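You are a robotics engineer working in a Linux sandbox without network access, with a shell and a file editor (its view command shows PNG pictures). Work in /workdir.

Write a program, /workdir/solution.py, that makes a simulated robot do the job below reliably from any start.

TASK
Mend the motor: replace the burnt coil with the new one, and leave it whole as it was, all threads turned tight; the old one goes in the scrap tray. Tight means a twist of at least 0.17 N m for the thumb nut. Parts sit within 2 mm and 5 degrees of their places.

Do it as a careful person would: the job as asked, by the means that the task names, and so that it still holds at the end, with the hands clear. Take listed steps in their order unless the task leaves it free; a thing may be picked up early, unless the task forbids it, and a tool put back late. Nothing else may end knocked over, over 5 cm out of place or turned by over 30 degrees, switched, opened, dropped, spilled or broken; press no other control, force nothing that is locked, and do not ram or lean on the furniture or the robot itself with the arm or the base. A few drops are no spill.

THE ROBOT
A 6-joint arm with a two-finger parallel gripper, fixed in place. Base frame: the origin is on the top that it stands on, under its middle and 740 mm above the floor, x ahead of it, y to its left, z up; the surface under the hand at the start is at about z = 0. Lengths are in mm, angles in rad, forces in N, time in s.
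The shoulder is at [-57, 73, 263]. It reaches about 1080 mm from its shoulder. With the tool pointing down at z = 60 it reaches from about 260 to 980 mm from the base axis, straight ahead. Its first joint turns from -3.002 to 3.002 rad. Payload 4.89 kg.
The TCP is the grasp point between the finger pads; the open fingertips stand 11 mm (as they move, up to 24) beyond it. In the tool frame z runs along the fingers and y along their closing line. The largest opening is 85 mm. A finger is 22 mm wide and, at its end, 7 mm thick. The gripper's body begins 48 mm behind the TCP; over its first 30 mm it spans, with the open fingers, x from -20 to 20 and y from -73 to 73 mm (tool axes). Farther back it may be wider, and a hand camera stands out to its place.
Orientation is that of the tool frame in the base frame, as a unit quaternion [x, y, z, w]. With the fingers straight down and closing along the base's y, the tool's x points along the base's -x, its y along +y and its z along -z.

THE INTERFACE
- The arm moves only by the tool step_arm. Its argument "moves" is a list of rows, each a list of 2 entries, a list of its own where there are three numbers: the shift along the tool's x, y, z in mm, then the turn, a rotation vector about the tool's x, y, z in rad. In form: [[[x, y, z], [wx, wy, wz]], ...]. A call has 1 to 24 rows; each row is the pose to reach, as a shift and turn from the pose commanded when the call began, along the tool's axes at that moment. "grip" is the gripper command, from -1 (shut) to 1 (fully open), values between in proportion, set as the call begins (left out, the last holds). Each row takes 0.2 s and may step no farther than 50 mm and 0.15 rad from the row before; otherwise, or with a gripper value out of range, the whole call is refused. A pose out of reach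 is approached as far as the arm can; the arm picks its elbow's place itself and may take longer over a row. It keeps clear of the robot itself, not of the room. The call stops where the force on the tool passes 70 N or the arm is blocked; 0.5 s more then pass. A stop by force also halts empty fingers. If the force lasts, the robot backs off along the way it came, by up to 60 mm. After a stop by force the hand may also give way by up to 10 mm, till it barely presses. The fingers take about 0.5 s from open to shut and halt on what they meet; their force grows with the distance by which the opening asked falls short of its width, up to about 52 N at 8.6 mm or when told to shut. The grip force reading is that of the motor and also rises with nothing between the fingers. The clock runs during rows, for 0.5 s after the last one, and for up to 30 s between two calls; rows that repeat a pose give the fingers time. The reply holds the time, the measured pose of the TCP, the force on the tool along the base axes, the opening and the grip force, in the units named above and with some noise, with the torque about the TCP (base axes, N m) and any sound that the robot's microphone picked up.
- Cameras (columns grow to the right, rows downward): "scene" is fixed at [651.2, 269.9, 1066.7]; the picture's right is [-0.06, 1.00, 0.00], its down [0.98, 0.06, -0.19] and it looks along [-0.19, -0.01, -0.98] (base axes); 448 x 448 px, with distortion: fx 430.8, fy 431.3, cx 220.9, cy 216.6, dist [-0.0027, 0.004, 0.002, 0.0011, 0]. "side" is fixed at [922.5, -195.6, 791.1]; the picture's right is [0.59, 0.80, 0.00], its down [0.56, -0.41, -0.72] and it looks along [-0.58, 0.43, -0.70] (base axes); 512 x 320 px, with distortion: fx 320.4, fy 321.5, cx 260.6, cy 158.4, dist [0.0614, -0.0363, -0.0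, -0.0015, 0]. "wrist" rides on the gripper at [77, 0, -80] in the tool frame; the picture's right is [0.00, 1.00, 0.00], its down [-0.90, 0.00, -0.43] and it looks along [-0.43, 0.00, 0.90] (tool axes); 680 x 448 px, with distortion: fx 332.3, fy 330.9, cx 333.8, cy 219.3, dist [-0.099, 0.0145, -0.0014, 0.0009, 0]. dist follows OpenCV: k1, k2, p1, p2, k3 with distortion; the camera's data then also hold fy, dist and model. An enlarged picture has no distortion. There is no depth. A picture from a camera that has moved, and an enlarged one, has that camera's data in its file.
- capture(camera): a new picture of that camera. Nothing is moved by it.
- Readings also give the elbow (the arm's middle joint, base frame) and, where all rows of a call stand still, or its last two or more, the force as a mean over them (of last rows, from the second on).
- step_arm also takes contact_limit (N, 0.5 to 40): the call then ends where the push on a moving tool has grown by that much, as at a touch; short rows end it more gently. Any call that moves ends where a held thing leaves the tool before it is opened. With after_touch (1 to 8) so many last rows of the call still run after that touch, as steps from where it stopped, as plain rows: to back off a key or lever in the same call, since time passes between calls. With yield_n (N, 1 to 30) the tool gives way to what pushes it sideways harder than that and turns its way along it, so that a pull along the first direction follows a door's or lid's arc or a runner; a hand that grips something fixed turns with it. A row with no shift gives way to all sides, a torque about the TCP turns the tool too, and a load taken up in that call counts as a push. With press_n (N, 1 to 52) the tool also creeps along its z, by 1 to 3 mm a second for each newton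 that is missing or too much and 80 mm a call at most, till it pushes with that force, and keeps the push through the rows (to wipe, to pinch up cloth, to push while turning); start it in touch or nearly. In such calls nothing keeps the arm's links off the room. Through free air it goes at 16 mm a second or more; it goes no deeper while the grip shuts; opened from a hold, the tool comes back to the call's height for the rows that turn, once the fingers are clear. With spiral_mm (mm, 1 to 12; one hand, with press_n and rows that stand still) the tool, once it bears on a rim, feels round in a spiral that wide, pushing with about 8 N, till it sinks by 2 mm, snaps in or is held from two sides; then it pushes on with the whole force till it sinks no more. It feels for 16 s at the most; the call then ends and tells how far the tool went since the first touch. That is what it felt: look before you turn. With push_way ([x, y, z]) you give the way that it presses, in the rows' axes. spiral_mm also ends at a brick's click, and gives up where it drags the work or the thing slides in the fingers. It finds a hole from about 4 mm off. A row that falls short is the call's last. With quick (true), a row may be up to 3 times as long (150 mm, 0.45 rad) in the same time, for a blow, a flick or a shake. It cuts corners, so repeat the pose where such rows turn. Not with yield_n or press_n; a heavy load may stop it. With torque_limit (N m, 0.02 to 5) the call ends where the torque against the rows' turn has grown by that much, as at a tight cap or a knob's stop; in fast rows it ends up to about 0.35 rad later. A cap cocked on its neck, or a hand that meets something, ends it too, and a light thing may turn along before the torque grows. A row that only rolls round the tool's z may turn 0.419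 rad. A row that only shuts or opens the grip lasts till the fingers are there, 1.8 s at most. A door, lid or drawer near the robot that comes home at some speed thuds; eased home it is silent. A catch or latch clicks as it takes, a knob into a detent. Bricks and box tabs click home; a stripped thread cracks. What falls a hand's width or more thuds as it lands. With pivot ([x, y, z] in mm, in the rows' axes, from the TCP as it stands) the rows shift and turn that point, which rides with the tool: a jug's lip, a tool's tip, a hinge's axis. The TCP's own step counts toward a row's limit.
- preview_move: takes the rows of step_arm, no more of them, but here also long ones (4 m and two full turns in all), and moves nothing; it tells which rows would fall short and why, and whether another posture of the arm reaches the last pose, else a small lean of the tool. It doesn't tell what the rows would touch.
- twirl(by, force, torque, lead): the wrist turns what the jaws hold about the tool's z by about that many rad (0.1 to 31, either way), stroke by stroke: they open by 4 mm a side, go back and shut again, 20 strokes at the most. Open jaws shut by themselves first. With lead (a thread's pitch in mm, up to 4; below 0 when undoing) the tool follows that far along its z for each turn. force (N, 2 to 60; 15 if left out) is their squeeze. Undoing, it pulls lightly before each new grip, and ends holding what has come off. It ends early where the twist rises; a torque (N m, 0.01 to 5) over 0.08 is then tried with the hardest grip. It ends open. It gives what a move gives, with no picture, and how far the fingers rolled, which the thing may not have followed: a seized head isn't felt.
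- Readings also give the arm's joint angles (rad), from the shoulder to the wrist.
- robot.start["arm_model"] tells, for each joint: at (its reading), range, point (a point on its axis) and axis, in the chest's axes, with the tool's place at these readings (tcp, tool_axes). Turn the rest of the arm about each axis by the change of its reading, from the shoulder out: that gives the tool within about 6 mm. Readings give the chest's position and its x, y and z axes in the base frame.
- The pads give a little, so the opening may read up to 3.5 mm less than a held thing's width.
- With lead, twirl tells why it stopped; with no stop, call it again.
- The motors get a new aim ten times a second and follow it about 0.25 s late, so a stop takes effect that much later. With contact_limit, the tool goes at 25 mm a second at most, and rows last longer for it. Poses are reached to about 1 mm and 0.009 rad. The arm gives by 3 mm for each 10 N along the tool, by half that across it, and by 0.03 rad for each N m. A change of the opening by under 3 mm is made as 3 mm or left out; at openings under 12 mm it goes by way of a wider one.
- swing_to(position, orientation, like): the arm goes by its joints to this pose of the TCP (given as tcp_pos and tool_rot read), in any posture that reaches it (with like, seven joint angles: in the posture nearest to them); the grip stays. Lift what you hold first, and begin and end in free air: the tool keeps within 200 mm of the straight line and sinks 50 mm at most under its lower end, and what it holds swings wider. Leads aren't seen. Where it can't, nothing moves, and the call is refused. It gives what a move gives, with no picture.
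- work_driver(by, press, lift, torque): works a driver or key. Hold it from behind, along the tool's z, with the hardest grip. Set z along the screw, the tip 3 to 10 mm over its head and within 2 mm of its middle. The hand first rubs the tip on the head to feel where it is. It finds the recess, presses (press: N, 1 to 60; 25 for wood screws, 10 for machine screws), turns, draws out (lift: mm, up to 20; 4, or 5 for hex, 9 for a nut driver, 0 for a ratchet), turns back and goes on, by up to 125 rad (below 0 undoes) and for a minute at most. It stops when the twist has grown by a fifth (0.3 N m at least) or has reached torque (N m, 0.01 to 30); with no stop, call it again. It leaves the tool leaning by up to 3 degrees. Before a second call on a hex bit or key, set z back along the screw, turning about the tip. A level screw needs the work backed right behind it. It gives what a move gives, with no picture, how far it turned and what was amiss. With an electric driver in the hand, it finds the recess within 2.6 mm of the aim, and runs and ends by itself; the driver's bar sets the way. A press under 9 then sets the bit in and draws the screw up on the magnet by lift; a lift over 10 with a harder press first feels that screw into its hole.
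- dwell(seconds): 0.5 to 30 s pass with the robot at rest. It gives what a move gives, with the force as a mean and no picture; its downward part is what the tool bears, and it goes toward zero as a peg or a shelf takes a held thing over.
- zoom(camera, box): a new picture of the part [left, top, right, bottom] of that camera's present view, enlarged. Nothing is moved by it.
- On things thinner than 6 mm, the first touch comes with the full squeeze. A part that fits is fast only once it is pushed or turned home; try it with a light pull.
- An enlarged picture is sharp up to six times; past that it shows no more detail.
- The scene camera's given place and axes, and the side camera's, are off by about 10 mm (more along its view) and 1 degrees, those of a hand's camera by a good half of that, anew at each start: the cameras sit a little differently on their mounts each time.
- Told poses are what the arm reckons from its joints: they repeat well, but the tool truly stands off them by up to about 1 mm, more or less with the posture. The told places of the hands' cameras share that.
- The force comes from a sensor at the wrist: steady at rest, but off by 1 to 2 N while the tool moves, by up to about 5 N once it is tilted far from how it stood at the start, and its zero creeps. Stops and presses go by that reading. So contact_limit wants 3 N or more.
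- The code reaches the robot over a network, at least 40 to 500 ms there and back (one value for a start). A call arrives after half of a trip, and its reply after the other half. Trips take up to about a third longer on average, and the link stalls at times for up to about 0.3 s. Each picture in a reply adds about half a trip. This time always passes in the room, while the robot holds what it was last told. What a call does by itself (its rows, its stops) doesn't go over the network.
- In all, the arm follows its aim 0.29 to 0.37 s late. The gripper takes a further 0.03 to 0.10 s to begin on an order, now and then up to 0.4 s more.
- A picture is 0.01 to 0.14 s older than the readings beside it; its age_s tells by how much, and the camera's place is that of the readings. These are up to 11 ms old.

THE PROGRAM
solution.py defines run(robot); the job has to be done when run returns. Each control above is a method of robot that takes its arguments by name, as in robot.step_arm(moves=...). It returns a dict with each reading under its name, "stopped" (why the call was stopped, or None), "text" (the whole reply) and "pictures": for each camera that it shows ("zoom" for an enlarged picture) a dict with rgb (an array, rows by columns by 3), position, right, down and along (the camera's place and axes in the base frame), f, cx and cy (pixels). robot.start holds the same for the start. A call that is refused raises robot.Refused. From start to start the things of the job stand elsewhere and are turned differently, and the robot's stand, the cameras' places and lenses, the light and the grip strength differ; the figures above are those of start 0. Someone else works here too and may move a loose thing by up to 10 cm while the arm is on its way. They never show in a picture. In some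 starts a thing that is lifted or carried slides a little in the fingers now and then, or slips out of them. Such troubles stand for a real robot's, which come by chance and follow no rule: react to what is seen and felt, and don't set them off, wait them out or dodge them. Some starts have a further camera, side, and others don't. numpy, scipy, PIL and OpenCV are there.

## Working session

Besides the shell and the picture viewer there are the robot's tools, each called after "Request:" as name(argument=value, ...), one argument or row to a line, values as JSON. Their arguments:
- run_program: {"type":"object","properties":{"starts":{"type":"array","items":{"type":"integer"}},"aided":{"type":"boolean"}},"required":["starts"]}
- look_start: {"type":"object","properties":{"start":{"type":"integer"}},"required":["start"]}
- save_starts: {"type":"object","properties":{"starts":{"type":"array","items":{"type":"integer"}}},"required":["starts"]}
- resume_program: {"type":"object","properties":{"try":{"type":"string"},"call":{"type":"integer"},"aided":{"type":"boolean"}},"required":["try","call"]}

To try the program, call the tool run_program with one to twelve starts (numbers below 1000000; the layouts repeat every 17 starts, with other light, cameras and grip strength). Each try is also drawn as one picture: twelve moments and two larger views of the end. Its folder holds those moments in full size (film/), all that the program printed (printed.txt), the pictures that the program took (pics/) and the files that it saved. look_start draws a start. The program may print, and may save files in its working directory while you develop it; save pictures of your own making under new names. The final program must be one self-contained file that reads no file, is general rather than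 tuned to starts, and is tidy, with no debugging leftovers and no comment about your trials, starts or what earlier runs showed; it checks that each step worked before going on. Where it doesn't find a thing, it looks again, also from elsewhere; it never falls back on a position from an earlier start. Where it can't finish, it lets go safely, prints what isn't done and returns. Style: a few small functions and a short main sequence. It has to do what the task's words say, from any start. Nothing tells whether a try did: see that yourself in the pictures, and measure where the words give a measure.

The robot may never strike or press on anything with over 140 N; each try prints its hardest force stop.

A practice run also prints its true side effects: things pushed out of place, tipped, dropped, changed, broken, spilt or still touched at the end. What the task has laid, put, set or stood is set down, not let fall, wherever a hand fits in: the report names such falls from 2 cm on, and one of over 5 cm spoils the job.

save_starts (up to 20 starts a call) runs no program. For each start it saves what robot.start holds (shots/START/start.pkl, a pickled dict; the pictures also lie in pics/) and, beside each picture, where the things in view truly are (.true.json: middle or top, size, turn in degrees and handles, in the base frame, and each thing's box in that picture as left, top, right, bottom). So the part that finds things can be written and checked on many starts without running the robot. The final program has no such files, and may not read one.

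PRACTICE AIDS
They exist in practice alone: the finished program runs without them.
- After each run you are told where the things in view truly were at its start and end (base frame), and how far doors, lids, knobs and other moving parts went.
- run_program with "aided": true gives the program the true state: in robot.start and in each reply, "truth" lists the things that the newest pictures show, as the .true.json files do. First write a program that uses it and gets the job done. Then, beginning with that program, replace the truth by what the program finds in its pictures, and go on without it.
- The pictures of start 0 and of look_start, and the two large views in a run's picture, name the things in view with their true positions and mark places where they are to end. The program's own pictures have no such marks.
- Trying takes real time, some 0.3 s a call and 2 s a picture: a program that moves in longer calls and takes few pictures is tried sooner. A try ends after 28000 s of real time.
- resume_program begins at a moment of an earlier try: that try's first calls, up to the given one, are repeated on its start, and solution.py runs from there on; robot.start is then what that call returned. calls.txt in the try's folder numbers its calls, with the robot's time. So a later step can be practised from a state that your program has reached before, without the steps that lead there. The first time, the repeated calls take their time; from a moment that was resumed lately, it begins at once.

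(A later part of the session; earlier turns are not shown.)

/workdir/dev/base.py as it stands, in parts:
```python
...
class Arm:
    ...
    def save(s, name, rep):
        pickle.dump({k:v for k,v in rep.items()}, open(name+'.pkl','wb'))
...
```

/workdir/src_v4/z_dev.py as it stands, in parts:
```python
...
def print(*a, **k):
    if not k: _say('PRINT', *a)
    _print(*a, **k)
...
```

```bash
cd /workdir; cat src/f_job.py
```

```text
# ---------------------------------------------------------------- the job

LOOSE = 34.0        # the opening at which the fingers turn freely between a nut and the shaft
FACET = np.pi / 4   # the turn from one flat of a nut to the next
SNUG = 0.07         # N m: the twist at which a nut bears,
TIGHT = 0.2         # at which it is tight, with a margin,
FIRM = 0.42         # and at which it is turned no further
TRIES = 8           # how often a step is attempted


def locate_motor(bench):
    """Finds the motor by its propeller. Two opposite views cancel the error of the camera's mount."""
    arm, part = bench.arm, bench.propeller
    for shot, middle, half in bench.wide_views(part):
        for pose, score in sightings(part, [shot], level(middle, PROPELLER_SEAT), half, count=3)[:1]:
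            if score < 0.4:
                continue
            shots = [bench.view(part, pose.pos, 300, yaw) for yaw in (np.pi / 2, -np.pi / 2)]
            seat = level(pose.pos, PROPELLER_SEAT)
            seen = [view for s in shots for view, _ in sightings(part, [s], seat, 40, count=1)] or [pose]
            pose = upright(level(np.mean([view.pos for view in seen], 0), PROPELLER_SEAT), seen[0].yaw)
            pose, score = fit(part, pose, shots, FLAT, (30, 22, 16, 12, 9, 6, 4, 3, 2, 2), calibrate=True)
            if score > 0.8:
                part.home, part.pose, part.mounted = pose, pose, True
                bench.motor = upright(level(pose.pos))
                return
            arm.mount[:] = 0
    raise Mishap("the motor was not found")


def measure_motor(bench):
    """Measures the motor, and the camera's mount with it, on the cover's holes and nuts."""
    part, place = shut_cover(), level(bench.motor.pos, COVER_SEAT)
    shots = [bench.view(part, place + [0, side, 0], height, yaw) for side, height, yaw in
             ((-70, 270, 0.0), (70, 270, 0.0), (0, CLEAR, np.pi / 2), (0, CLEAR, -np.pi / 2))]
    pose, _ = best(fit(part, upright(place, yaw), shots[:2], FLAT) for yaw in np.arange(-6, 6) * np.pi / 12)
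    pose, score = fit(part, upright(place, wrap(pose.yaw, np.pi)), shots, FLAT, (9, 6, 5, 4, 3, 2, 2), calibrate=True)
    if score < 0.7:
        raise Mishap("the motor's cover was not made out")
    motor = bench.motor = upright(level(pose.pos), pose.yaw)
    seats = {bench.cover: COVER_SEAT * UP, bench.old_coil: COIL_SEAT * UP, bench.new_coil: COIL_SEAT * UP,
             bench.nuts[0]: (-STUD, 0, NUT_SEAT), bench.nuts[1]: (STUD, 0, NUT_SEAT)}
    for part, seat in seats.items():
        part.home = motor @ upright(seat)
        if part is not bench.new_coil:
            part.pose, part.mounted = part.home, True
    bench.propeller.home = upright(motor(PROPELLER_SEAT * UP), bench.propeller.home.yaw)


def straddle(bench, part, foot, skew=0.0):
    """Brings the open fingers down round a part on the motor whose foot is at this height."""
    arm, pos, yaw = bench.arm, level(part.home.pos, foot + part.grip.height), bench.motor.yaw + skew
    arm.travel(pos + 30 * UP, yaw, opening=part.grip.width + PLAY)
    bench.descend(part, pos, yaw)


def is_fast(arm):
    """Tries the gripped part with a light pull; one that is loose stays lifted."""
    start = arm.aim.pos
    held = arm.move(start + 6 * UP, stride=1, contact_limit=5)
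    if held:
        arm.move(start)
    return held


def stroke(arm, nut, angle):
    """Takes a new grip on a nut and turns it by this angle; tells whether it met resistance."""
    if abs(arm.wrist + angle) > WRIST_END + 0.01:
        arm.jaws(LOOSE)
        arm.roll(-np.copysign(WRIST_END, angle) - arm.wrist)
    arm.shut(nut)
    if angle > 0:
        return arm.roll(angle, screw=True, torque_limit=0.15)
    return arm.roll(angle, screw=arm.aim.pos[2] < THREAD_TOP + nut.grip.height, torque_limit=0.7)


def unscrew(arm, nut):
    for _ in range(14):
        stroke(arm, nut, -2 * WRIST_END)
        if arm.aim.pos[2] > THREAD_TOP + nut.grip.height - 0.6 and not is_fast(arm):
            return
    raise Mishap("a thumb nut does not come off")


def take(bench, part):
    """Gets a part into the fingers, off its shaft or stud or from where it lies."""
    arm, pose = bench.arm, part.pose if part.mounted else bench.find(part)
    if apart(pose.pos, part.home.pos) > 5 or pose.tilt > 0.15:
        return bench.pick_up(part, pose)
    straddle(bench, part, pose.pos[2])
    if part in bench.nuts:
        unscrew(arm, part)
        pose = upright(arm.pose.pos - part.grip.height * UP)
    bench.close_on(part, pose, part.grip)
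    part.mounted = False
    arm.rise(bench.height_for((STUD_TOP if part in bench.nuts else SHAFT_TOP) + 12, 0), stride=6)


def fetch(bench, part):
    """Gets a part into the fingers in line with the tool, standing it up first if need be."""
    for _ in range(5):
        take(bench, part)
        if abs(bench.slant) < 0.1:
            return
        bench.park()
    raise Mishap(f"the {part.name} could not be stood up")


def remove(bench, part):
    bench.map_table()
    take(bench, part)
    bench.park()


def is_scrapped(bench, lean):
    """Whether the burnt coil stands or lies in the tray, leaning by no more than this."""
    tray, coil = bench.find(bench.tray), bench.find(bench.old_coil)
    inside = tray.inverse()(bench.old_coil.middle(coil))
    return all(abs(inside) < (55, 40, 38)) and abs(wrap(coil.tilt, np.pi / 2)) <= lean


def scrap_old_coil(bench, lean):
    coil = bench.old_coil
    if not coil.mounted and is_scrapped(bench, lean):
        return
    place = level(bench.find(bench.tray).pos, TRAY_FLOOR)
    fetch(bench, coil)
    bench.carry(place, 0.0)
    bench.set_down(place, 0.0, 0.0)
    if not is_scrapped(bench, lean):
        raise Mishap("the burnt coil is not in the scrap tray")


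def insert(bench, part, top, seat):
    """Fetches a part and lowers it over the shaft or stud that ends at the height top, till its foot is at seat."""
    arm, home = bench.arm, part.home
    bench.map_table()
    fetch(bench, part)
    yaw = home.yaw
    if part.period:
        yaw = wrap(yaw - Pose(ZERO, tool_axes(0) @ arm.hold.rot).yaw)
        yaw = yaw if abs(yaw) < 1.8 else wrap(yaw, part.period)
    pitch = -bench.slant if abs(bench.slant) > 0.02 else 0.0
    bench.carry(home.pos, yaw)
    arm.move(bench.tool_for(level(home.pos, top + 10), yaw, pitch), yaw, pitch)
    foot = home.pos
    for _ in range(4):
        arm.move(bench.tool_for(level(foot, seat - 2), yaw, pitch), yaw, pitch, stride=2, contact_limit=6)
        if (arm.pose @ arm.hold).pos[2] < seat + 2:
            return
        arm.step([STILL] * 3, press_n=6, spiral_mm=4)
        foot = (arm.pose @ arm.hold).pos
    if foot[2] > seat + 4.5:
        raise Mishap(f"the {part.name} does not go into its place")


def confirm_seated(bench, part):
    """Lets go of a part on the motor and sees that it sits in its place."""
    home = part.home
    bench.arm.let_go()
    pose = bench.examine(part, home) or bench.examine(part, home, np.pi / 2)
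    if not pose or apart(pose.pos, home.pos) > 2.5 or pose.pos[2] > home.pos[2] + 3 or pose.tilt > 0.08:
        part.pose = pose or part.pose
        raise Mishap(f"the {part.name} does not sit in its place")
    part.pose, part.mounted = home, True


def refit(bench, part):
    insert(bench, part, SHAFT_TOP, part.home.pos[2])
    confirm_seated(bench, part)


def fit_nut(bench, nut):
    """Starts a nut on its stud and runs it down to just short of the cover."""
    arm = bench.arm
    if nut.mounted:
        return
    insert(bench, nut, STUD_TOP, THREAD_TOP)
    arm.load, nut.pose = None, upright(level(nut.home.pos, THREAD_TOP))
    first = WRIST_END - arm.wrist
    arm.roll(first, screw=True)
    arm.jaws(LOOSE)
    arm.move(level(nut.home.pos, THREAD_TOP + nut.grip.height - 0.4))
    stroke(arm, nut, 2 * WRIST_END)
    if not is_fast(arm):
        arm.jaws(LOOSE)
        raise Mishap("a thumb nut has not taken its thread")
    nut.pose, nut.mounted = nut.home, True
    for angle in np.full(5, (34 - first - 2 * WRIST_END) / 5):
        if stroke(arm, nut, angle):
            break
    arm.jaws(LOOSE)
    arm.roll(-arm.wrist)


def run_down(bench, nut):
    """Turns a nut on till it bears on the cover."""
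    straddle(bench, nut, NUT_SEAT)
    for _ in range(4):
        if "torque asked for" in str(bench.arm.twirl(by=16, lead=PITCH, force=25, torque=SNUG)["stopped"]):
            return
    raise Mishap("a thumb nut does not come down")


def tighten(bench, nut, goal):
    """Turns a nut on by small steps till the wrist feels this twist, or the fingers begin to ride off its flats.
    Single readings flutter, so the twist is a mean. Tells that twist, and how far the nut turned."""
    arm = bench.arm
    straddle(bench, nut, NUT_SEAT, wrap(nut.pose.yaw - bench.motor.yaw, FACET))
    zero, first, readings = arm.reply["ft_torque"][2], arm.yaw, []
    arm.shut(nut)
    narrowest, flats = arm.width, arm.yaw
    for count in range(80):
        arm.step([(ZERO, 0.025 * UP)] * 2)
        readings.append(arm.reply["ft_torque"][2] - zero)
        twist = np.mean(readings[-8:])
        if arm.width < narrowest + 0.2:
            narrowest, flats = min(narrowest, arm.width), arm.yaw
        if count > 3 and twist > (TIGHT if arm.width > narrowest + 0.6 else goal):
            break
    arm.jaws(LOOSE)
    nut.pose = upright(nut.home.pos, flats)
    return twist, first - flats


def tighten_nuts(bench):
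    """A nut that comes down alone tips the cover, so both are eased again and then tightened by turns.
    The parts under them settle, so that goes on for some rounds, and till neither gives any more."""
    for nut, ease in zip(bench.nuts, (0.8, 0.5)):
        run_down(bench, nut)
        stroke(bench.arm, nut, -ease)
        bench.arm.jaws(LOOSE)
    for count, goal in enumerate((2 * SNUG, TIGHT, *[FIRM] * 7)):
        twists, turns = zip(*[tighten(bench, nut, goal) for nut in bench.nuts])
        if count > 3 and min(twists) > TIGHT and max(turns) < 0.15:
            break
    if min(twists) < TIGHT:
        raise Mishap("the thumb nuts do not come tight")
    print(f"The thumb nuts took a twist of {twists[0]:.2f} and {twists[1]:.2f} N m.")


def press_home(bench, part):
    """Presses on top of a part with the shut fingers, ever harder; tells whether it snapped in."""
    arm, top = bench.arm, level(part.home.pos, part.home.pos[2] + part.height + fingertip(0))
    arm.rise(top[2] + 12)
    arm.jaws(0)
    arm.move(top - 3 * UP, stride=1.5, contact_limit=4)
    for force in (25, 38, 52):
        arm.step([STILL] * 8, press_n=force)
        snapped = "snap" in arm.reply["text"]
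        if snapped:
            break
    arm.rise(top[2] + 15)
    return snapped


def fit_propeller(bench):
    arm, part = bench.arm, bench.propeller
    insert(bench, part, SHAFT_TOP, PROPELLER_SEAT + 1.5)
    arm.let_go()
    if not press_home(bench, part):
        straddle(bench, part, PROPELLER_SEAT)
        arm.shut(part)
        if not is_fast(arm):
            raise Mishap("the propeller has not snapped onto the shaft")
    confirm_seated(bench, part)


def tidy_up(bench):
    """After a mishap: backs out, and sets down whatever is still held."""
    arm = bench.arm
    if arm.load:
        if apart(arm.pose.pos, bench.motor.pos) < 70:
            arm.rise(bench.height_for(SHAFT_TOP + 12, arm.pitch), stride=6)
        bench.park()
    else:
        arm.jaws(max(arm.width + 10, LOOSE))
        arm.step([(-back * UP, ZERO) for back in (10, 20, 30, 40, 40)])
        arm.move(level(arm.aim.pos, max(arm.aim.pos[2], CLEAR)), arm.yaw, stride=20)


def attempt(bench, step, *args):
    """Does a step, and again after a mishap; tells whether it got done."""
    for count in range(TRIES):
        try:
            if count:
                tidy_up(bench)
            step(bench, *args)
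            return True
        except (Mishap, bench.arm.robot.Refused) as mishap:
            print(f"Trouble: {mishap}.")
    return False


def plan(bench):
    return [("finding the motor", locate_motor),
            ("taking off the propeller", remove, bench.propeller),
            ("measuring the motor", measure_motor),
            *[("taking off a thumb nut", remove, nut) for nut in bench.nuts],
            ("taking off the cover", remove, bench.cover),
            ("scrapping the burnt coil", scrap_old_coil, np.pi / 4),
            ("fitting the new coil", refit, bench.new_coil),
            ("fitting the cover", refit, bench.cover),
            *[("fitting a thumb nut", fit_nut, nut) for nut in bench.nuts],
            ("tightening the thumb nuts", tighten_nuts),
            ("fitting the propeller", fit_propeller),
            ("seeing that the burnt coil rests flat in the tray", scrap_old_coil, 0.15)]


def run(robot):
    bench = Bench(robot)
    steps = plan(bench)
    while steps and attempt(bench, *steps[0][1:]):
        steps.pop(0)
    if steps:
        attempt(bench, tidy_up)
        print("Not done: " + "; ".join(step[0] for step in steps) + ".")
    else:
        print("The motor is mended.")
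```

```bash
cd /workdir; python3 -c "
from PIL import Image
import glob
fs=['594','597','599','601','603','605']
ims=[Image.open(f'runs/064_start1019/pics/{f}_zoom.png').convert('RGB') for f in fs]
print([i.size for i in ims])
W=500
ims=[i.resize((W,int(i.size[1]*W/i.size[0]))) for i in ims]
H=max(i.size[1] for i in ims)
m=Image.new('RGB',(3*W,2*H))
for k,i in enumerate(ims): m.paste(i,((k%3)*W,(k//3)*H))
m.save('/tmp/m1019.png')
"
```

```text
[(680, 449), (680, 449), (680, 449), (680, 449), (680, 449), (680, 449)]
```

View /tmp/m1019.png

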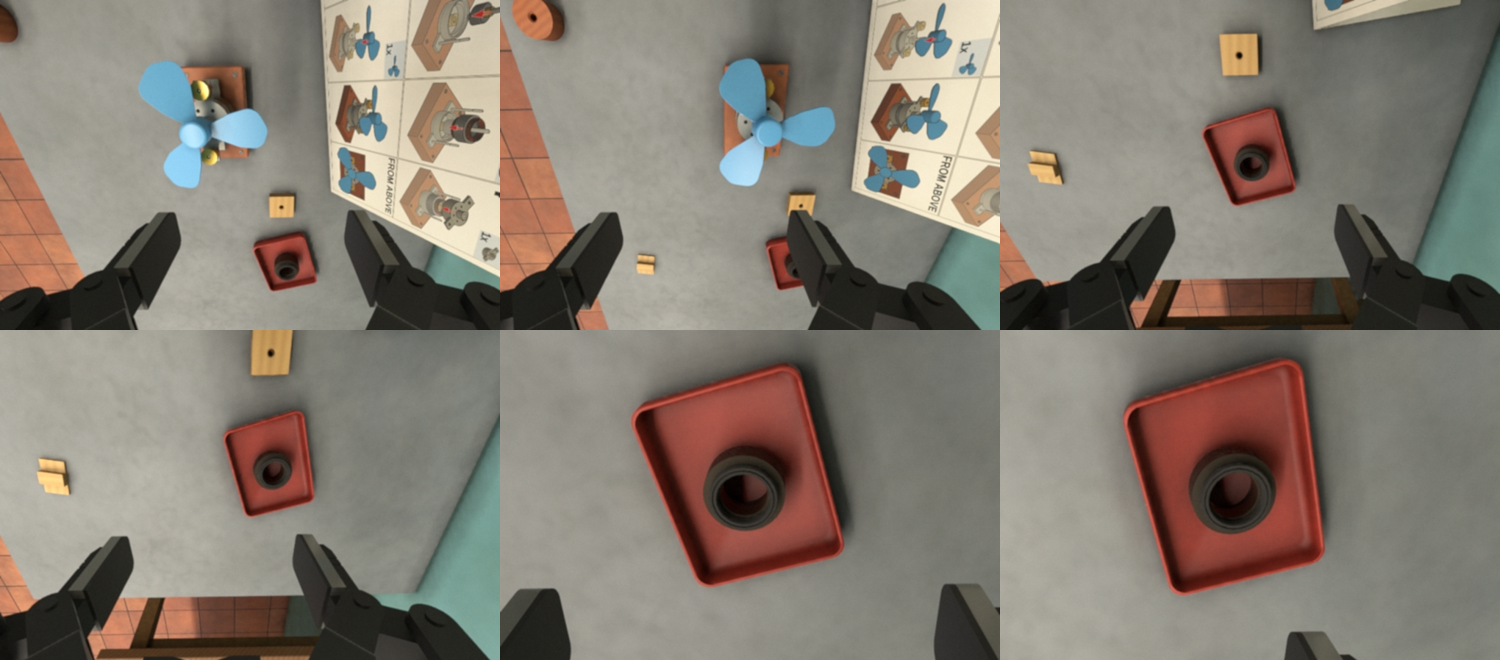

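Request:
run_program(
  starts=[1024,1025,1026,1027,1028,1029,1030,1031,1032,1033,1034,1035],
  aided=false,
)

```text
start 1024: the program ran to its end; ended at 953 s after 553 calls; force stops 0; side effects: none; picture: runs/065_start1024/film.png
truly, at the start (base frame, mm): new coil middle [616.0, 170.0, 20.0], turned -91.0 degrees; motor cover middle [400.0, 250.0, 81.0], turned 0.0 degrees; thumb nut middle [354.0, 250.0, 93.0], turned 0.0 degrees; thumb nut middle [446.0, 250.0, 93.0], turned 0.0 degrees; fan propeller middle [399.0, 264.0, 134.0], turned 0.0 degrees; burnt coil middle [400.0, 250.0, 58.0], turned 0.0 degrees; motor scrap top [785.0, 293.0, 4.0], turned 8.0 degrees; washer rest middle [760.0, 10.0, 7.0], turned -9.0 degrees; rotor stand middle [590.0, 360.0, 8.0], turned 0.0 degrees; scrap tray middle [785.0, 293.0, 13.0], turned 8.0 degrees
truly, at the end (base frame, mm): new coil middle [400.0, 250.0, 58.0], turned -106.0 degrees; motor cover middle [400.0, 250.0, 81.0], turned 0.0 degrees; thumb nut middle [354.0, 250.0, 93.0], turned -56.0 degrees; thumb nut middle [446.0, 250.0, 93.0], turned -128.0 degrees; fan propeller middle [399.0, 264.0, 134.0], turned -1.0 degrees; burnt coil middle [786.0, 293.0, 24.0], turned 0.0 degrees; motor scrap top [785.0, 293.0, 4.0], turned 8.0 degrees; scrap tray middle [785.0, 293.0, 13.0], turned 8.0 degrees; washer rest middle [760.0, 10.0, 7.0], turned -9.0 degrees; rotor stand middle [590.0, 360.0, 8.0], turned 0.0 degrees
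The thumb nuts took a twist of 0.45 and 0.49 N m.
The motor is mended.

start 1025: the program ran to its end; ended at 1032 s after 557 calls; force stops 0; side effects: none; picture: runs/065_start1025/film.png
truly, at the start (base frame, mm): new coil middle [599.0, 79.0, 20.0], turned -1.0 degrees; motor cover middle [400.0, 250.0, 81.0], turned 0.0 degrees; thumb nut middle [354.0, 250.0, 93.0], turned 0.0 degrees; thumb nut middle [446.0, 250.0, 93.0], turned 0.0 degrees; fan propeller middle [399.0, 264.0, 134.0], turned 0.0 degrees; burnt coil middle [400.0, 250.0, 58.0], turned 0.0 degrees; motor scrap top [595.0, 202.0, 4.0], turned 0.0 degrees; fan motor leaflet middle [282.0, 503.0, 133.0], turned 12.0 degrees; scrap tray middle [595.0, 202.0, 13.0], turned 0.0 degrees; rotor stand middle [590.0, 360.0, 8.0], turned 0.0 degrees
truly, at the end (base frame, mm): new coil middle [400.0, 249.0, 58.0], turned -7.0 degrees; motor cover middle [400.0, 250.0, 81.0], turned -1.0 degrees; thumb nut middle [354.0, 250.0, 93.0], turned -85.0 degrees; thumb nut middle [446.0, 250.0, 93.0], turned -176.0 degrees; fan propeller middle [398.0, 264.0, 134.0], turned 1.0 degrees; burnt coil middle [594.0, 202.0, 24.0], turned 4.0 degrees; motor scrap top [595.0, 202.0, 4.0], turned 0.0 degrees; scrap tray middle [595.0, 202.0, 13.0], turned 0.0 degrees; washer rest middle [760.0, 10.0, 7.0], turned -9.0 degrees; rotor stand middle [590.0, 360.0, 8.0], turned 0.0 degrees
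Trouble: the cover slipped out of the fingers.
The thumb nuts took a twist of 0.45 and 0.55 N m.
The motor is mended.

start 1026: the program ran to its end; ended at 1052 s after 558 calls; force stops 0; side effects: none; picture: runs/065_start1026/film.png
truly, at the start (base frame, mm): new coil middle [616.0, 134.0, 20.0], turned 125.0 degrees; motor cover middle [450.0, 150.0, 81.0], turned 0.0 degrees; thumb nut middle [404.0, 150.0, 93.0], turned 0.0 degrees; thumb nut middle [496.0, 150.0, 93.0], turned 0.0 degrees; fan propeller middle [449.0, 164.0, 134.0], turned 0.0 degrees; motor scrap top [799.0, 277.0, 4.0], turned -11.0 degrees; pivot block middle [310.0, -170.0, 15.0], turned -14.0 degrees; rotor stand middle [640.0, 260.0, 8.0], turned 0.0 degrees
truly, at the end (base frame, mm): new coil middle [450.0, 150.0, 58.0], turned 130.0 degrees; motor cover middle [450.0, 150.0, 81.0], turned 0.0 degrees; fan propeller middle [448.0, 164.0, 134.0], turned 0.0 degrees; burnt coil middle [799.0, 276.0, 24.0], turned 0.0 degrees; motor scrap top [799.0, 277.0, 4.0], turned -11.0 degrees; scrap tray middle [799.0, 277.0, 13.0], turned -11.0 degrees; rotor stand middle [640.0, 260.0, 8.0], turned 0.0 degrees; washer rest middle [810.0, -90.0, 7.0], turned -9.0 degrees
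The thumb nuts took a twist of 0.44 and 0.42 N m.
The motor is mended.

start 1027: the program ran to its end; ended at 1033 s after 555 calls; force stops 0; side effects: none; picture: runs/065_start1027/film.png
truly, at the start (base frame, mm): new coil middle [531.0, 238.0, 20.0], turned 112.0 degrees; motor cover middle [449.0, 100.0, 81.0], turned 0.0 degrees; thumb nut middle [403.0, 100.0, 93.0], turned 0.0 degrees; thumb nut middle [495.0, 100.0, 93.0], turned 0.0 degrees; fan propeller middle [448.0, 114.0, 134.0], turned 0.0 degrees; burnt coil middle [449.0, 100.0, 58.0], turned 0.0 degrees; motor scrap top [751.0, 58.0, 4.0], turned -7.0 degrees; pivot block middle [309.0, -220.0, 15.0], turned -14.0 degrees
truly, at the end (base frame, mm): new coil middle [449.0, 100.0, 58.0], turned 112.0 degrees; motor cover middle [449.0, 100.0, 81.0], turned 0.0 degrees; thumb nut middle [403.0, 100.0, 93.0], turned -53.0 degrees; thumb nut middle [495.0, 100.0, 93.0], turned -106.0 degrees; fan propeller middle [447.0, 114.0, 134.0], turned 0.0 degrees; burnt coil middle [751.0, 58.0, 24.0], turned 4.0 degrees; motor scrap top [751.0, 58.0, 4.0], turned -7.0 degrees; scrap tray middle [751.0, 58.0, 13.0], turned -7.0 degrees; washer rest middle [809.0, -140.0, 7.0], turned -9.0 degrees; rotor stand middle [639.0, 210.0, 8.0], turned 0.0 degrees
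Trouble: the cover is not where it was.
The thumb nuts took a twist of 0.38 and 0.46 N m.
The motor is mended.

start 1028: the program ran to its end; ended at 961 s after 549 calls; force stops 0; side effects: none; picture: runs/065_start1028/film.png
truly, at the start (base frame, mm): new coil middle [471.0, 21.0, 20.0], turned -139.0 degrees; motor cover middle [350.0, 150.0, 81.0], turned 0.0 degrees; thumb nut middle [304.0, 150.0, 93.0], turned 0.0 degrees; thumb nut middle [396.0, 150.0, 93.0], turned 0.0 degrees; fan propeller middle [349.0, 164.0, 134.0], turned 0.0 degrees; burnt coil middle [350.0, 150.0, 58.0], turned 0.0 degrees; motor scrap top [699.0, 227.0, 4.0], turned 37.0 degrees; fan motor leaflet middle [377.0, 463.0, 133.0], turned -3.0 degrees; rotor stand middle [540.0, 260.0, 8.0], turned 0.0 degrees
truly, at the end (base frame, mm): new coil middle [350.0, 150.0, 58.0], turned -139.0 degrees; motor cover middle [350.0, 150.0, 81.0], turned 0.0 degrees; thumb nut middle [304.0, 150.0, 93.0], turned -118.0 degrees; thumb nut middle [396.0, 150.0, 93.0], turned -40.0 degrees; fan propeller middle [349.0, 164.0, 134.0], turned 0.0 degrees; burnt coil middle [700.0, 226.0, 24.0], turned 0.0 degrees; motor scrap top [699.0, 227.0, 4.0], turned 37.0 degrees; scrap tray middle [699.0, 227.0, 13.0], turned 37.0 degrees; rotor stand middle [540.0, 260.0, 8.0], turned 0.0 degrees; washer rest middle [710.0, -90.0, 7.0], turned -9.0 degrees
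The thumb nuts took a twist of 0.46 and 0.44 N m.
The motor is mended.

start 1029: the program ran to its end; ended at 1078 s after 602 calls; force stops 0; side effects: none; picture: runs/065_start1029/film.png
truly, at the start (base frame, mm): new coil middle [610.0, 62.0, 20.0], turned 176.0 degrees; motor cover middle [400.0, 200.0, 81.0], turned 0.0 degrees; thumb nut middle [354.0, 200.0, 93.0], turned 0.0 degrees; thumb nut middle [446.0, 200.0, 93.0], turned 0.0 degrees; fan propeller middle [399.0, 214.0, 134.0], turned 0.0 degrees; burnt coil middle [400.0, 200.0, 58.0], turned 0.0 degrees; motor scrap top [784.0, 310.0, 4.0], turned 18.0 degrees; fan motor leaflet middle [396.0, 551.0, 133.0], turned 1.0 degrees
truly, at the end (base frame, mm): new coil middle [400.0, 200.0, 58.0], turned 173.0 degrees; motor cover middle [400.0, 200.0, 81.0], turned 0.0 degrees; thumb nut middle [446.0, 200.0, 93.0], turned -126.0 degrees; fan propeller middle [399.0, 214.0, 134.0], turned 0.0 degrees; burnt coil middle [784.0, 310.0, 24.0], turned 4.0 degrees; motor scrap top [784.0, 310.0, 4.0], turned 18.0 degrees; scrap tray middle [784.0, 310.0, 13.0], turned 18.0 degrees; rotor stand middle [590.0, 310.0, 8.0], turned 0.0 degrees; washer rest middle [760.0, -40.0, 7.0], turned -9.0 degrees
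Trouble: the thumb nut slipped out of the fingers.
Trouble: the new coil slipped out of the fingers.
Trouble: the thumb nut is not where it was.
The thumb nuts took a twist of 0.42 and 0.43 N m.
The motor is mended.

start 1030: the program ran to its end; ended at 987 s after 587 calls; force stops 0; side effects: none; picture: runs/065_start1030/film.png
truly, at the start (base frame, mm): new coil middle [680.0, 120.0, 20.0], turned -68.0 degrees; motor cover middle [498.0, 151.0, 81.0], turned 0.0 degrees; thumb nut middle [452.0, 151.0, 93.0], turned 0.0 degrees; thumb nut middle [544.0, 151.0, 93.0], turned 0.0 degrees; fan propeller middle [497.0, 165.0, 134.0], turned 0.0 degrees; burnt coil middle [498.0, 151.0, 58.0], turned 0.0 degrees; motor scrap top [880.0, 231.0, 4.0], turned -18.0 degrees
truly, at the end (base frame, mm): new coil middle [498.0, 151.0, 58.0], turned -68.0 degrees; motor cover middle [498.0, 151.0, 81.0], turned 0.0 degrees; thumb nut middle [452.0, 151.0, 93.0], turned -179.0 degrees; thumb nut middle [544.0, 151.0, 93.0], turned -135.0 degrees; fan propeller middle [497.0, 165.0, 134.0], turned 0.0 degrees; burnt coil middle [881.0, 231.0, 24.0], turned 1.0 degrees; motor scrap top [880.0, 231.0, 4.0], turned -18.0 degrees; scrap tray middle [880.0, 231.0, 13.0], turned -18.0 degrees; rotor stand middle [688.0, 261.0, 8.0], turned 0.0 degrees; washer rest middle [858.0, -89.0, 7.0], turned -9.0 degrees
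The thumb nuts took a twist of 0.60 and 0.49 N m.
The motor is mended.

start 1031: the program ran to its end; ended at 1117 s after 538 calls; force stops 0; side effects: none; picture: runs/065_start1031/film.png
truly, at the start (base frame, mm): new coil middle [504.0, 97.0, 20.0], turned -35.0 degrees; motor cover middle [498.0, 251.0, 81.0], turned 0.0 degrees; thumb nut middle [452.0, 251.0, 93.0], turned 0.0 degrees; thumb nut middle [544.0, 251.0, 93.0], turned 0.0 degrees; fan propeller middle [496.0, 265.0, 134.0], turned 0.0 degrees; burnt coil middle [498.0, 251.0, 58.0], turned 0.0 degrees; motor scrap top [794.0, 199.0, 4.0], turned 8.0 degrees
truly, at the end (base frame, mm): new coil middle [498.0, 251.0, 58.0], turned -36.0 degrees; motor cover middle [498.0, 251.0, 81.0], turned 0.0 degrees; thumb nut middle [452.0, 251.0, 93.0], turned -117.0 degrees; thumb nut middle [544.0, 251.0, 93.0], turned -130.0 degrees; fan propeller middle [497.0, 265.0, 134.0], turned -1.0 degrees; burnt coil middle [793.0, 200.0, 24.0], turned 0.0 degrees; motor scrap top [794.0, 199.0, 4.0], turned 8.0 degrees; scrap tray middle [794.0, 199.0, 13.0], turned 8.0 degrees; washer rest middle [858.0, 11.0, 7.0], turned -9.0 degrees; rotor stand middle [688.0, 361.0, 8.0], turned 0.0 degrees
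The thumb nuts took a twist of 0.43 and 0.44 N m.
The motor is mended.

start 1032: the program ran to its end; ended at 1007 s after 558 calls; force stops 0; side effects: none; picture: runs/065_start1032/film.png
truly, at the start (base frame, mm): new coil middle [625.0, 271.0, 20.0], turned 59.0 degrees; motor cover middle [450.0, 250.0, 81.0], turned 0.0 degrees; thumb nut middle [404.0, 250.0, 93.0], turned 0.0 degrees; thumb nut middle [496.0, 250.0, 93.0], turned 0.0 degrees; fan propeller middle [449.0, 264.0, 134.0], turned 0.0 degrees; burnt coil middle [450.0, 250.0, 58.0], turned 0.0 degrees; motor scrap top [833.0, 241.0, 4.0], turned 37.0 degrees; fan motor leaflet middle [564.0, 566.0, 133.0], turned 6.0 degrees
truly, at the end (base frame, mm): new coil middle [450.0, 250.0, 58.0], turned 59.0 degrees; motor cover middle [450.0, 250.0, 81.0], turned 0.0 degrees; thumb nut middle [404.0, 250.0, 93.0], turned -162.0 degrees; thumb nut middle [496.0, 250.0, 93.0], turned -100.0 degrees; fan propeller middle [449.0, 264.0, 134.0], turned 0.0 degrees; burnt coil middle [832.0, 242.0, 24.0], turned 0.0 degrees; motor scrap top [833.0, 241.0, 4.0], turned 37.0 degrees; scrap tray middle [833.0, 241.0, 13.0], turned 37.0 degrees; washer rest middle [810.0, 10.0, 7.0], turned -9.0 degrees; rotor stand middle [640.0, 360.0, 8.0], turned 0.0 degrees
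The thumb nuts took a twist of 0.44 and 0.43 N m.
The motor is mended.

start 1033: the program ran to its end; ended at 1125 s after 599 calls; force stops 0; side effects: none; picture: runs/065_start1033/film.png
truly, at the start (base frame, mm): new coil middle [512.0, 58.0, 20.0], turned -63.0 degrees; motor cover middle [350.0, 250.0, 81.0], turned 0.0 degrees; thumb nut middle [304.0, 250.0, 93.0], turned 0.0 degrees; thumb nut middle [396.0, 250.0, 93.0], turned 0.0 degrees; fan propeller middle [349.0, 264.0, 134.0], turned 0.0 degrees; burnt coil middle [350.0, 250.0, 58.0], turned 0.0 degrees; motor scrap top [614.0, 185.0, 4.0], turned -177.0 degrees; rotor stand middle [540.0, 360.0, 8.0], turned 0.0 degrees; fan motor leaflet middle [277.0, 560.0, 133.0], turned 11.0 degrees
truly, at the end (base frame, mm): new coil middle [350.0, 250.0, 58.0], turned -63.0 degrees; motor cover middle [350.0, 250.0, 81.0], turned 0.0 degrees; thumb nut middle [304.0, 250.0, 93.0], turned -58.0 degrees; thumb nut middle [396.0, 250.0, 93.0], turned 179.0 degrees; fan propeller middle [349.0, 264.0, 134.0], turned 0.0 degrees; burnt coil middle [614.0, 186.0, 24.0], turned 0.0 degrees; motor scrap top [614.0, 185.0, 4.0], turned -177.0 degrees; scrap tray middle [614.0, 185.0, 13.0], turned -177.0 degrees; washer rest middle [710.0, 10.0, 7.0], turned -9.0 degrees; rotor stand middle [540.0, 360.0, 8.0], turned 0.0 degrees
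Trouble: the fingers missed the cover.
The thumb nuts took a twist of 0.45 and 0.47 N m.
The motor is mended.

start 1034: the program ran to its end; ended at 998 s after 550 calls; force stops 0; side effects: none; picture: runs/065_start1034/film.png
truly, at the start (base frame, mm): new coil middle [513.0, 111.0, 20.0], turned -18.0 degrees; motor cover middle [350.0, 200.0, 81.0], turned 0.0 degrees; thumb nut middle [304.0, 200.0, 93.0], turned 0.0 degrees; thumb nut middle [396.0, 200.0, 93.0], turned 0.0 degrees; fan propeller middle [349.0, 214.0, 134.0], turned 0.0 degrees; burnt coil middle [350.0, 200.0, 58.0], turned 0.0 degrees; motor scrap top [722.0, 211.0, 4.0], turned 4.0 degrees; rotor stand middle [540.0, 310.0, 8.0], turned 0.0 degrees; fan motor leaflet middle [489.0, 549.0, 133.0], turned -1.0 degrees; scrap tray middle [722.0, 211.0, 13.0], turned 4.0 degrees
truly, at the end (base frame, mm): new coil middle [350.0, 200.0, 58.0], turned -15.0 degrees; motor cover middle [350.0, 200.0, 81.0], turned 0.0 degrees; thumb nut middle [304.0, 200.0, 93.0], turned -117.0 degrees; thumb nut middle [396.0, 200.0, 93.0], turned -131.0 degrees; fan propeller middle [349.0, 214.0, 134.0], turned 1.0 degrees; burnt coil middle [722.0, 211.0, 24.0], turned 0.0 degrees; motor scrap top [722.0, 211.0, 4.0], turned 4.0 degrees; scrap tray middle [722.0, 211.0, 13.0], turned 4.0 degrees; washer rest middle [710.0, -40.0, 7.0], turned -9.0 degrees; rotor stand middle [540.0, 310.0, 8.0], turned 0.0 degrees
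The thumb nuts took a twist of 0.42 and 0.43 N m.
The motor is mended.

start 1035: the program ran to its end; ended at 1356 s after 768 calls; force stops 0; side effects: none; picture: runs/065_start1035/film.png
truly, at the start (base frame, mm): new coil middle [327.0, 75.0, 20.0], turned 76.0 degrees; motor cover middle [300.0, 200.0, 81.0], turned 0.0 degrees; thumb nut middle [254.0, 200.0, 93.0], turned 0.0 degrees; thumb nut middle [346.0, 200.0, 93.0], turned 0.0 degrees; fan propeller middle [299.0, 214.0, 134.0], turned 0.0 degrees; burnt coil middle [300.0, 200.0, 58.0], turned 0.0 degrees; motor scrap top [565.0, 184.0, 4.0], turned -88.0 degrees; washer rest middle [660.0, -40.0, 7.0], turned -9.0 degrees
truly, at the end (base frame, mm): new coil middle [300.0, 200.0, 58.0], turned 83.0 degrees; motor cover middle [300.0, 200.0, 80.0], turned -22.0 degrees; thumb nut middle [254.0, 200.0, 93.0], turned 86.0 degrees; thumb nut middle [346.0, 200.0, 93.0], turned 132.0 degrees; fan propeller middle [298.0, 214.0, 134.0], turned 1.0 degrees; burnt coil middle [565.0, 184.0, 24.0], turned 0.0 degrees; motor scrap top [565.0, 184.0, 4.0], turned -88.0 degrees; scrap tray middle [565.0, 184.0, 13.0], turned -88.0 degrees; washer rest middle [660.0, -40.0, 7.0], turned -9.0 degrees; rotor stand middle [490.0, 310.0, 8.0], turned 0.0 degrees
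Trouble: the new coil is not where it was.
Trouble: the thumb nut slipped out of the fingers.
The thumb nuts took a twist of 0.37 and 0.37 N m.
The motor is mended.
```

```bash
cd /workdir; ls runs/065_start1035 runs/065_start1035/film; ls runs/065_start1035/pics | grep png | tr '\n' ' '; echo; sed -n 1,5p runs/065_start1035/calls.txt | cut -c1-300; wc -l runs/065_start1035/calls.txt
```

```text
runs/065_start1035:
calls.txt
film
film.png
pics
printed.txt
solution.py

runs/065_start1035/film:
00_0s.png
01_38s.png
02_92s.png
03_140s.png
04_226s.png
05_320s.png
06_497s.png
07_683s.png
08_844s.png
09_986s.png
10_1213s.png
11_1356s.png
000_scene.png 000_side.png 000_wrist.png 002_wrist.png 005_wrist.png 009_wrist.png 011_wrist.png 030_wrist.png 032_wrist.png 035_wrist.png 039_wrist.png 043_wrist.png 102_wrist.png 158_wrist.png 175_wrist.png 177_zoom.png 179_zoom.png 195_zoom.png 197_zoom.png 199_zoom.png 201_zoom.png 203_wrist.png 206_wrist.png 208_zoom.png 210_zoom.png 214_wrist.png 221_wrist.png 223_zoom.png 225_zoom.png 229_wrist.png 243_zoom.png 246_zoom.png 248_wrist.png 250_zoom.png 252_zoom.png 256_wrist.png 276_zoom.png 278_zoom.png 280_wrist.png 282_zoom.png 284_zoom.png 289_wrist.png 299_wrist.png 301_zoom.png 303_zoom.png 308_wrist.png 326_zoom.png 328_zoom.png 332_wrist.png 349_zoom.png 351_zoom.png 355_wrist.png 401_wrist.png 403_zoom.png 405_zoom.png 409_wrist.png 790_wrist.png 792_zoom.png 794_zoom.png 798_wrist.png 818_zoom.png 821_zoom.png 823_zoom.png 825_zoom.png 827_zoom.png 829_zoom.png 
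1 3.6 s step_arm
2 3.9 s capture
3 6.5 s step_arm
4 6.6 s capture
5 10.2 s step_arm
768 runs/065_start1035/calls.txt
```

View /workdir/runs/065_start1035/film.png

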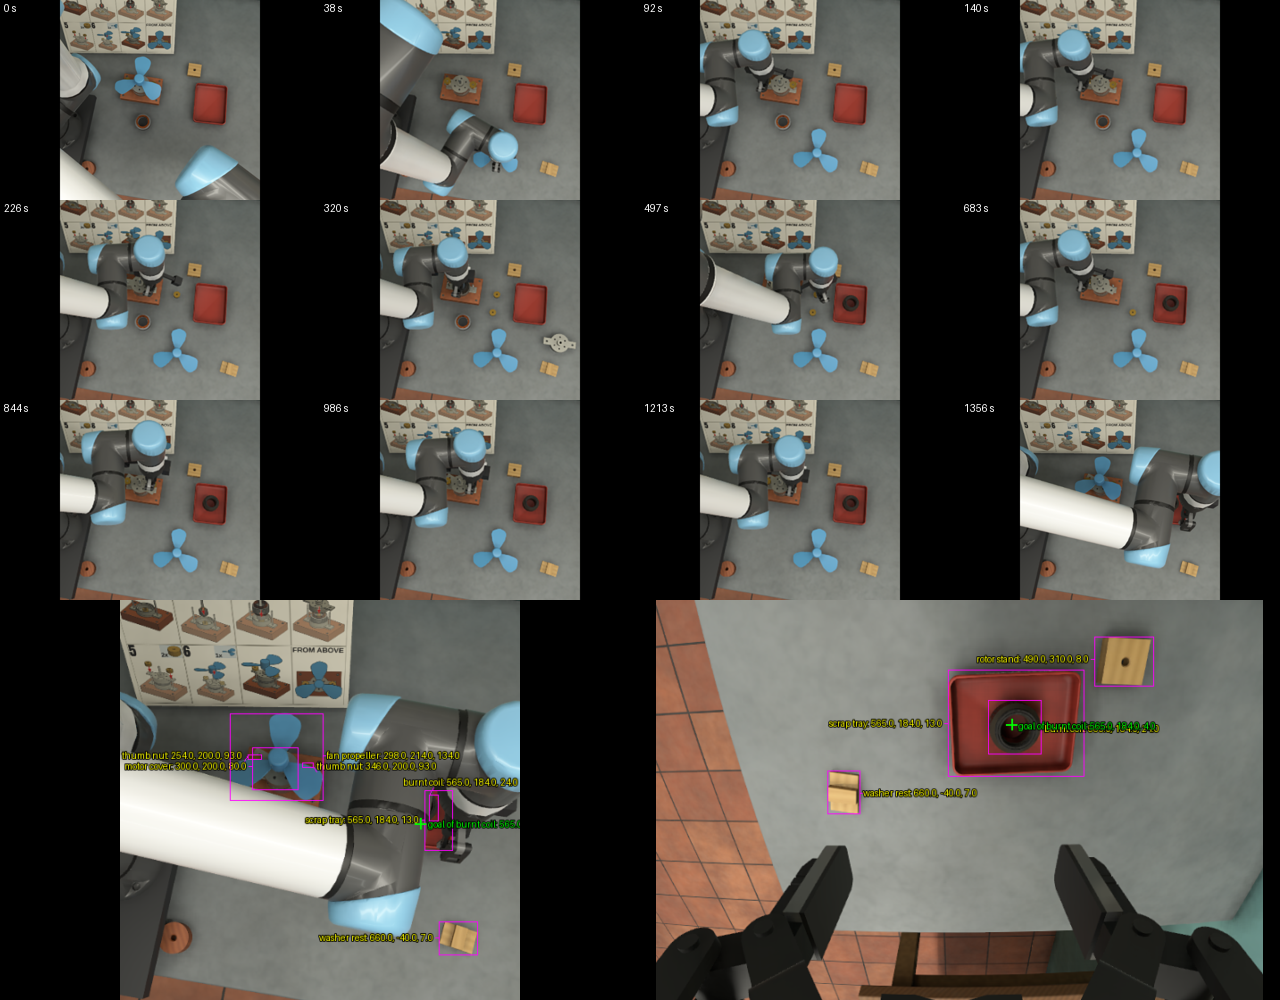

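```bash
cd /workdir; cat src/a_head.py src/b_parts.py
```

```text
"""Mend the fan motor: swap the burnt coil for the new one and put everything back.

Lengths are in mm, angles in rad, forces in N. A part's own frame has its origin
at the middle of its foot, with z up along its axis.
"""
from dataclasses import dataclass
from itertools import product
from typing import NamedTuple

import cv2
import numpy as np
from scipy.ndimage import map_coordinates, maximum_filter
from scipy.signal import fftconvolve
from scipy.spatial import ConvexHull, cKDTree
from scipy.spatial.transform import Rotation

# ---------------------------------------------------------------- geometry

UP = np.array([0.0, 0.0, 1.0])
ZERO = np.zeros(3)


def turn(vector):
    return Rotation.from_rotvec(vector).as_matrix()


def rotvec(matrix):
    return Rotation.from_matrix(matrix).as_rotvec()


def wrap(angle, period=2 * np.pi):
    return (angle + period / 2) % period - period / 2


def heading(angle):
    return np.array([np.cos(angle), np.sin(angle), 0.0])


def bearing(vector):
    return np.arctan2(vector[1], vector[0])


def level(point, height=0.0):
    return np.array([point[0], point[1], height], float)


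def apart(one, other):
    """Distance between two points, as seen from above."""
    return np.hypot(one[0] - other[0], one[1] - other[1])


def tool_axes(yaw, pitch=0.0, lean=0.0):
    """The tool pointing down, turned about the vertical, leant sideways and pitched about its closing line."""
    return turn(yaw * UP) @ turn([lean, 0, 0]) @ np.diag([-1.0, 1.0, -1.0]) @ turn([0, pitch, 0])


def tool_angles(axes, rough_yaw):
    """The yaw, pitch and lean of these tool axes."""
    yaw = rough_yaw + wrap(bearing(axes[:, 1]) - np.pi / 2 - rough_yaw)
    return yaw, np.arctan2(axes[2, 0], -axes[2, 2]), np.arcsin(axes[2, 1])


class Pose(NamedTuple):
    pos: np.ndarray
    rot: np.ndarray

    def __call__(self, points):
        return self.pos + np.asarray(points, float) @ self.rot.T

    def __matmul__(self, other):
        return Pose(self(other.pos), self.rot @ other.rot)

    def inverse(self):
        return Pose(-self.pos @ self.rot, self.rot.T)

    def nudged(self, change):
        return Pose(self.pos + change[:3], turn(change[3:]) @ self.rot)

    @property
    def axis(self):
        return self.rot[:, 2]

    @property
    def tilt(self):
        return np.arccos(np.clip(self.rot[2, 2], -1, 1))

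    @property
    def yaw(self):
        return bearing(self.rot[:, 0])


def upright(pos, yaw=0.0):
    return Pose(np.array(pos, float), turn(yaw * UP))


# ---------------------------------------------------------------- the parts

# The motor: where its parts' feet sit and where they first meet it on their way down.
BASE_TOP, COIL_SEAT, COVER_SEAT, NUT_SEAT, PROPELLER_SEAT = 25.0, 38.0, 63.0, 85.0, 116.0
THREAD_TOP, STUD_TOP, SHAFT_TOP = 90.0, 99.0, 135.0
STUD, PITCH, TRAY_FLOOR = 46.0, 0.8, 4.0

# A tint is a measure of colour that is high on a surface and low around it.
TINTS = {"blue": lambda rgb: rgb @ [-1, 0, 1],
         "red": lambda rgb: rgb @ [1, -2, 1],
         "copper": lambda rgb: rgb @ [1, -1, 0],
         "brass": lambda rgb: rgb @ [-0.6, 1.6, -1] / (rgb.mean(-1) + 0.2),
         "light": lambda rgb: rgb.min(-1),
         "dark": lambda rgb: rgb.min(-1) - 2 * rgb.max(-1)}


class Solid:
    """A convex piece of a part. Without a tint, any edge may be its outline."""

    def __init__(self, points, tint=None):
        self.points, self.tint = np.asarray(points, float), tint
        self.planes = np.unique(ConvexHull(self.points).equations.round(3), axis=0)

    def entry(self, eye, points):
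        """How far along the way from the eye to each point its ray enters; inf where it misses."""
        rate = (points - eye) @ self.planes[:, :3].T + 1e-9
        reach = -(self.planes[:, :3] @ eye + self.planes[:, 3] + 0.3) / rate
        near = np.where(rate < 0, reach, 0).max(-1)
        return np.where(near < np.where(rate > 0, reach, np.inf).min(-1), near, np.inf)

    def gap(self, points):
        """About how far the nearest of the points is from it; below 0 inside."""
        return (points @ self.planes[:, :3].T + self.planes[:, 3]).max(1).min()


def prism(outline, low, high):
    return np.array([(x, y, z) for x, y in outline for z in (low, high)], float)


def cylinder(radius, low, high, middle=ZERO):
    return prism([radius * heading(a)[:2] for a in np.arange(32) * np.pi / 16], low, high) + middle


def box(x, y, z):
    return prism([(a, b) for a in x for b in y], *z)


def propeller_solids():
    outline = [(16, -8.5), (50, -25.5), (70, -28.3), (77, -26.3), (82, -22), (88, -3), (88, 2),
               (80, 20), (76, 25), (71, 28), (65, 28.8), (41, 22), (16, 8.5)]
    blade = prism(outline, -0.7, 0.7) @ turn([0.28, 0, 0]).T + 11.3 * UP
    hub = np.vstack([cylinder(17, 0, 32), cylinder(14, 0, 36)])
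    return [Solid(hub, "blue")] + [Solid(blade @ turn(k * 2 * np.pi / 3 * UP).T, "blue") for k in range(3)]


def nut_solids():
    holes = [Solid(cylinder(2.7, z, z + 0.1), "dark") for z in (-0.1, 16)]
    rims = [Solid(cylinder(radius, z, z + 0.1)) for radius, z in ((6.5, 0), (12.3, 5), (12.3, 15.9))]
    return [Solid(cylinder(12.3, 5, 16), "brass"), Solid(cylinder(6.5, 0, 5), "brass"), *holes, *rims]


def vent_solids():
    return [Solid(cylinder(2.6, 22, 22.1, 21 * heading((2 * k + 1) * np.pi / 6)), "dark") for k in range(6)]


def cover_solids():
    ears = [Solid(box(x, (-12, 12), (19, 22))) for x in ((-57.5, -31), (31, 57.5))]
    holes = [Solid(cylinder(3.3, 18.9, 19, (x, 0, 0)), "dark") for x in (-STUD, STUD)]
    rims = [Solid(cylinder(radius, -0.1, 0)) for radius in (33, 30)]
    body = [Solid(cylinder(33, 0, 22)), Solid(cylinder(11, 22, 35)), Solid(cylinder(4.2, 35, 35.1), "dark")]
    return vent_solids() + ears + holes + rims + body


class Grip(NamedTuple):
    width: float   # the part's diameter where the fingers take it,
    waist: float   # the height of that place over its foot,
    depth: float   # and how far behind it the TCP stays

    @property
    def height(self):
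        return self.waist + self.depth


@dataclass(eq=False)
class Part:
    name: str
    solids: list
    tint: str                 # it is sought by this tint,
    band: tuple               # between these two radii at this height,
    lobes: int = 0            # all the way round or in so many lobes
    period: float = 0.0       # the turn after which it looks the same; 0 for a round part
    tilts: tuple = (0.0,)     # the tilts at which it rests on a level top
    grip: Grip = None         # how it is taken from above
    belly: Grip = None        # and how when it has fallen over
    home: Pose = None         # its pose in the motor
    pose: Pose = None         # where it was last known to be
    mounted: bool = False

    def __post_init__(self):
        self.corners = np.vstack([ZERO] + [solid.points for solid in self.solids])
        self.size = np.linalg.norm(self.corners[:, :2], axis=1).max()
        self.height = self.corners[:, 2].max()

    def middle(self, pose):
        return pose(self.height / 2 * UP)

    def lowest(self, pose):
        return pose(self.corners)[:, 2].min()

    def as_before(self, pose):
        """Of the poses that look like this one, the one that is least turned from the last known."""
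        if not (self.period and self.pose):
            return pose
        turned = (self.pose.inverse() @ pose).yaw
        return pose @ upright(ZERO, wrap(turned, self.period) - turned)

    def resting(self, rot, place):
        """Its pose with this attitude, its middle over place and its lowest point at place's height."""
        turned = self.corners @ rot.T
        return Pose(place - level(rot[:, 2] * self.height / 2, turned[:, 2].min()), rot)


def propeller():
    return Part("propeller", propeller_solids(), "blue", (45, 80, 11), lobes=3, period=2 * np.pi / 3,
                tilts=(0, np.pi), grip=Grip(34, 27, 15.5), belly=Grip(34, 1, 20))


def thumb_nut():
    return Part("thumb nut", nut_solids(), "brass", (0, 12, 13), tilts=(0, np.pi, np.pi / 2, 0.71),
                grip=Grip(24, 10.5, 19.8), belly=Grip(24, 10.5, 19.8))


def cover():
    return Part("cover", cover_solids(), "light", (0, 32, 25), period=np.pi, tilts=(0, np.pi, np.pi / 2),
                grip=Grip(22, 28.5, 19.5), belly=Grip(66, 7, 10))


def coil(name, core, winding, band):
    solids = [Solid(cylinder(29, 8, 32), core), *(Solid(cylinder(23.8, z, z + 7), winding) for z in (1, 32))]
    return Part(name, solids, winding, band, tilts=(0, np.pi / 2), grip=Grip(48, 36, 18.4), belly=Grip(58, 20, 10))


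def new_coil():
    return coil("new coil", None, "copper", (18, 24, 39))


def burnt_coil():
    return coil("burnt coil", "dark", "dark", (0, 27, 32))


def scrap_tray():
    corners = [cylinder(12, 0, 25, np.array([x, y, 0])) for x in (-63, 63) for y in (-48, 48)]
    return Part("scrap tray", [Solid(np.vstack(corners), "red")], "red", (30, 66, 12), period=np.pi)


def shut_cover():
    """The cover as it looks with both nuts on it."""
    nuts = [Solid(nut_solids()[0].points + [x, 0, NUT_SEAT - COVER_SEAT], "brass") for x in (-STUD, STUD)]
    return Part("motor", vent_solids() + nuts, "light", (0, 32, 25))


def motor_solids():
    """What stays of the motor when it is taken apart: base, housing, rotor, shaft and studs."""
    return [Solid(box((-75, 75), (-50, 50), (0, BASE_TOP))), Solid(cylinder(33, BASE_TOP, 52)),
            Solid(box((-58, 58), (-12, 12), (BASE_TOP, 52))), Solid(cylinder(16, 52, 72)),
            Solid(cylinder(4, 72, SHAFT_TOP)),
            *(Solid(cylinder(3, 52, STUD_TOP, np.array([x, 0, 0]))) for x in (-STUD, STUD))]


def backdrop_solids():
    """The room behind the motor that the leaflet and the wall take up."""
    return [Solid(np.vstack([box((-900, 900), (250, 900), (-9, 0)), box((-900, 900), (340, 900), (300, 900))]))]
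```

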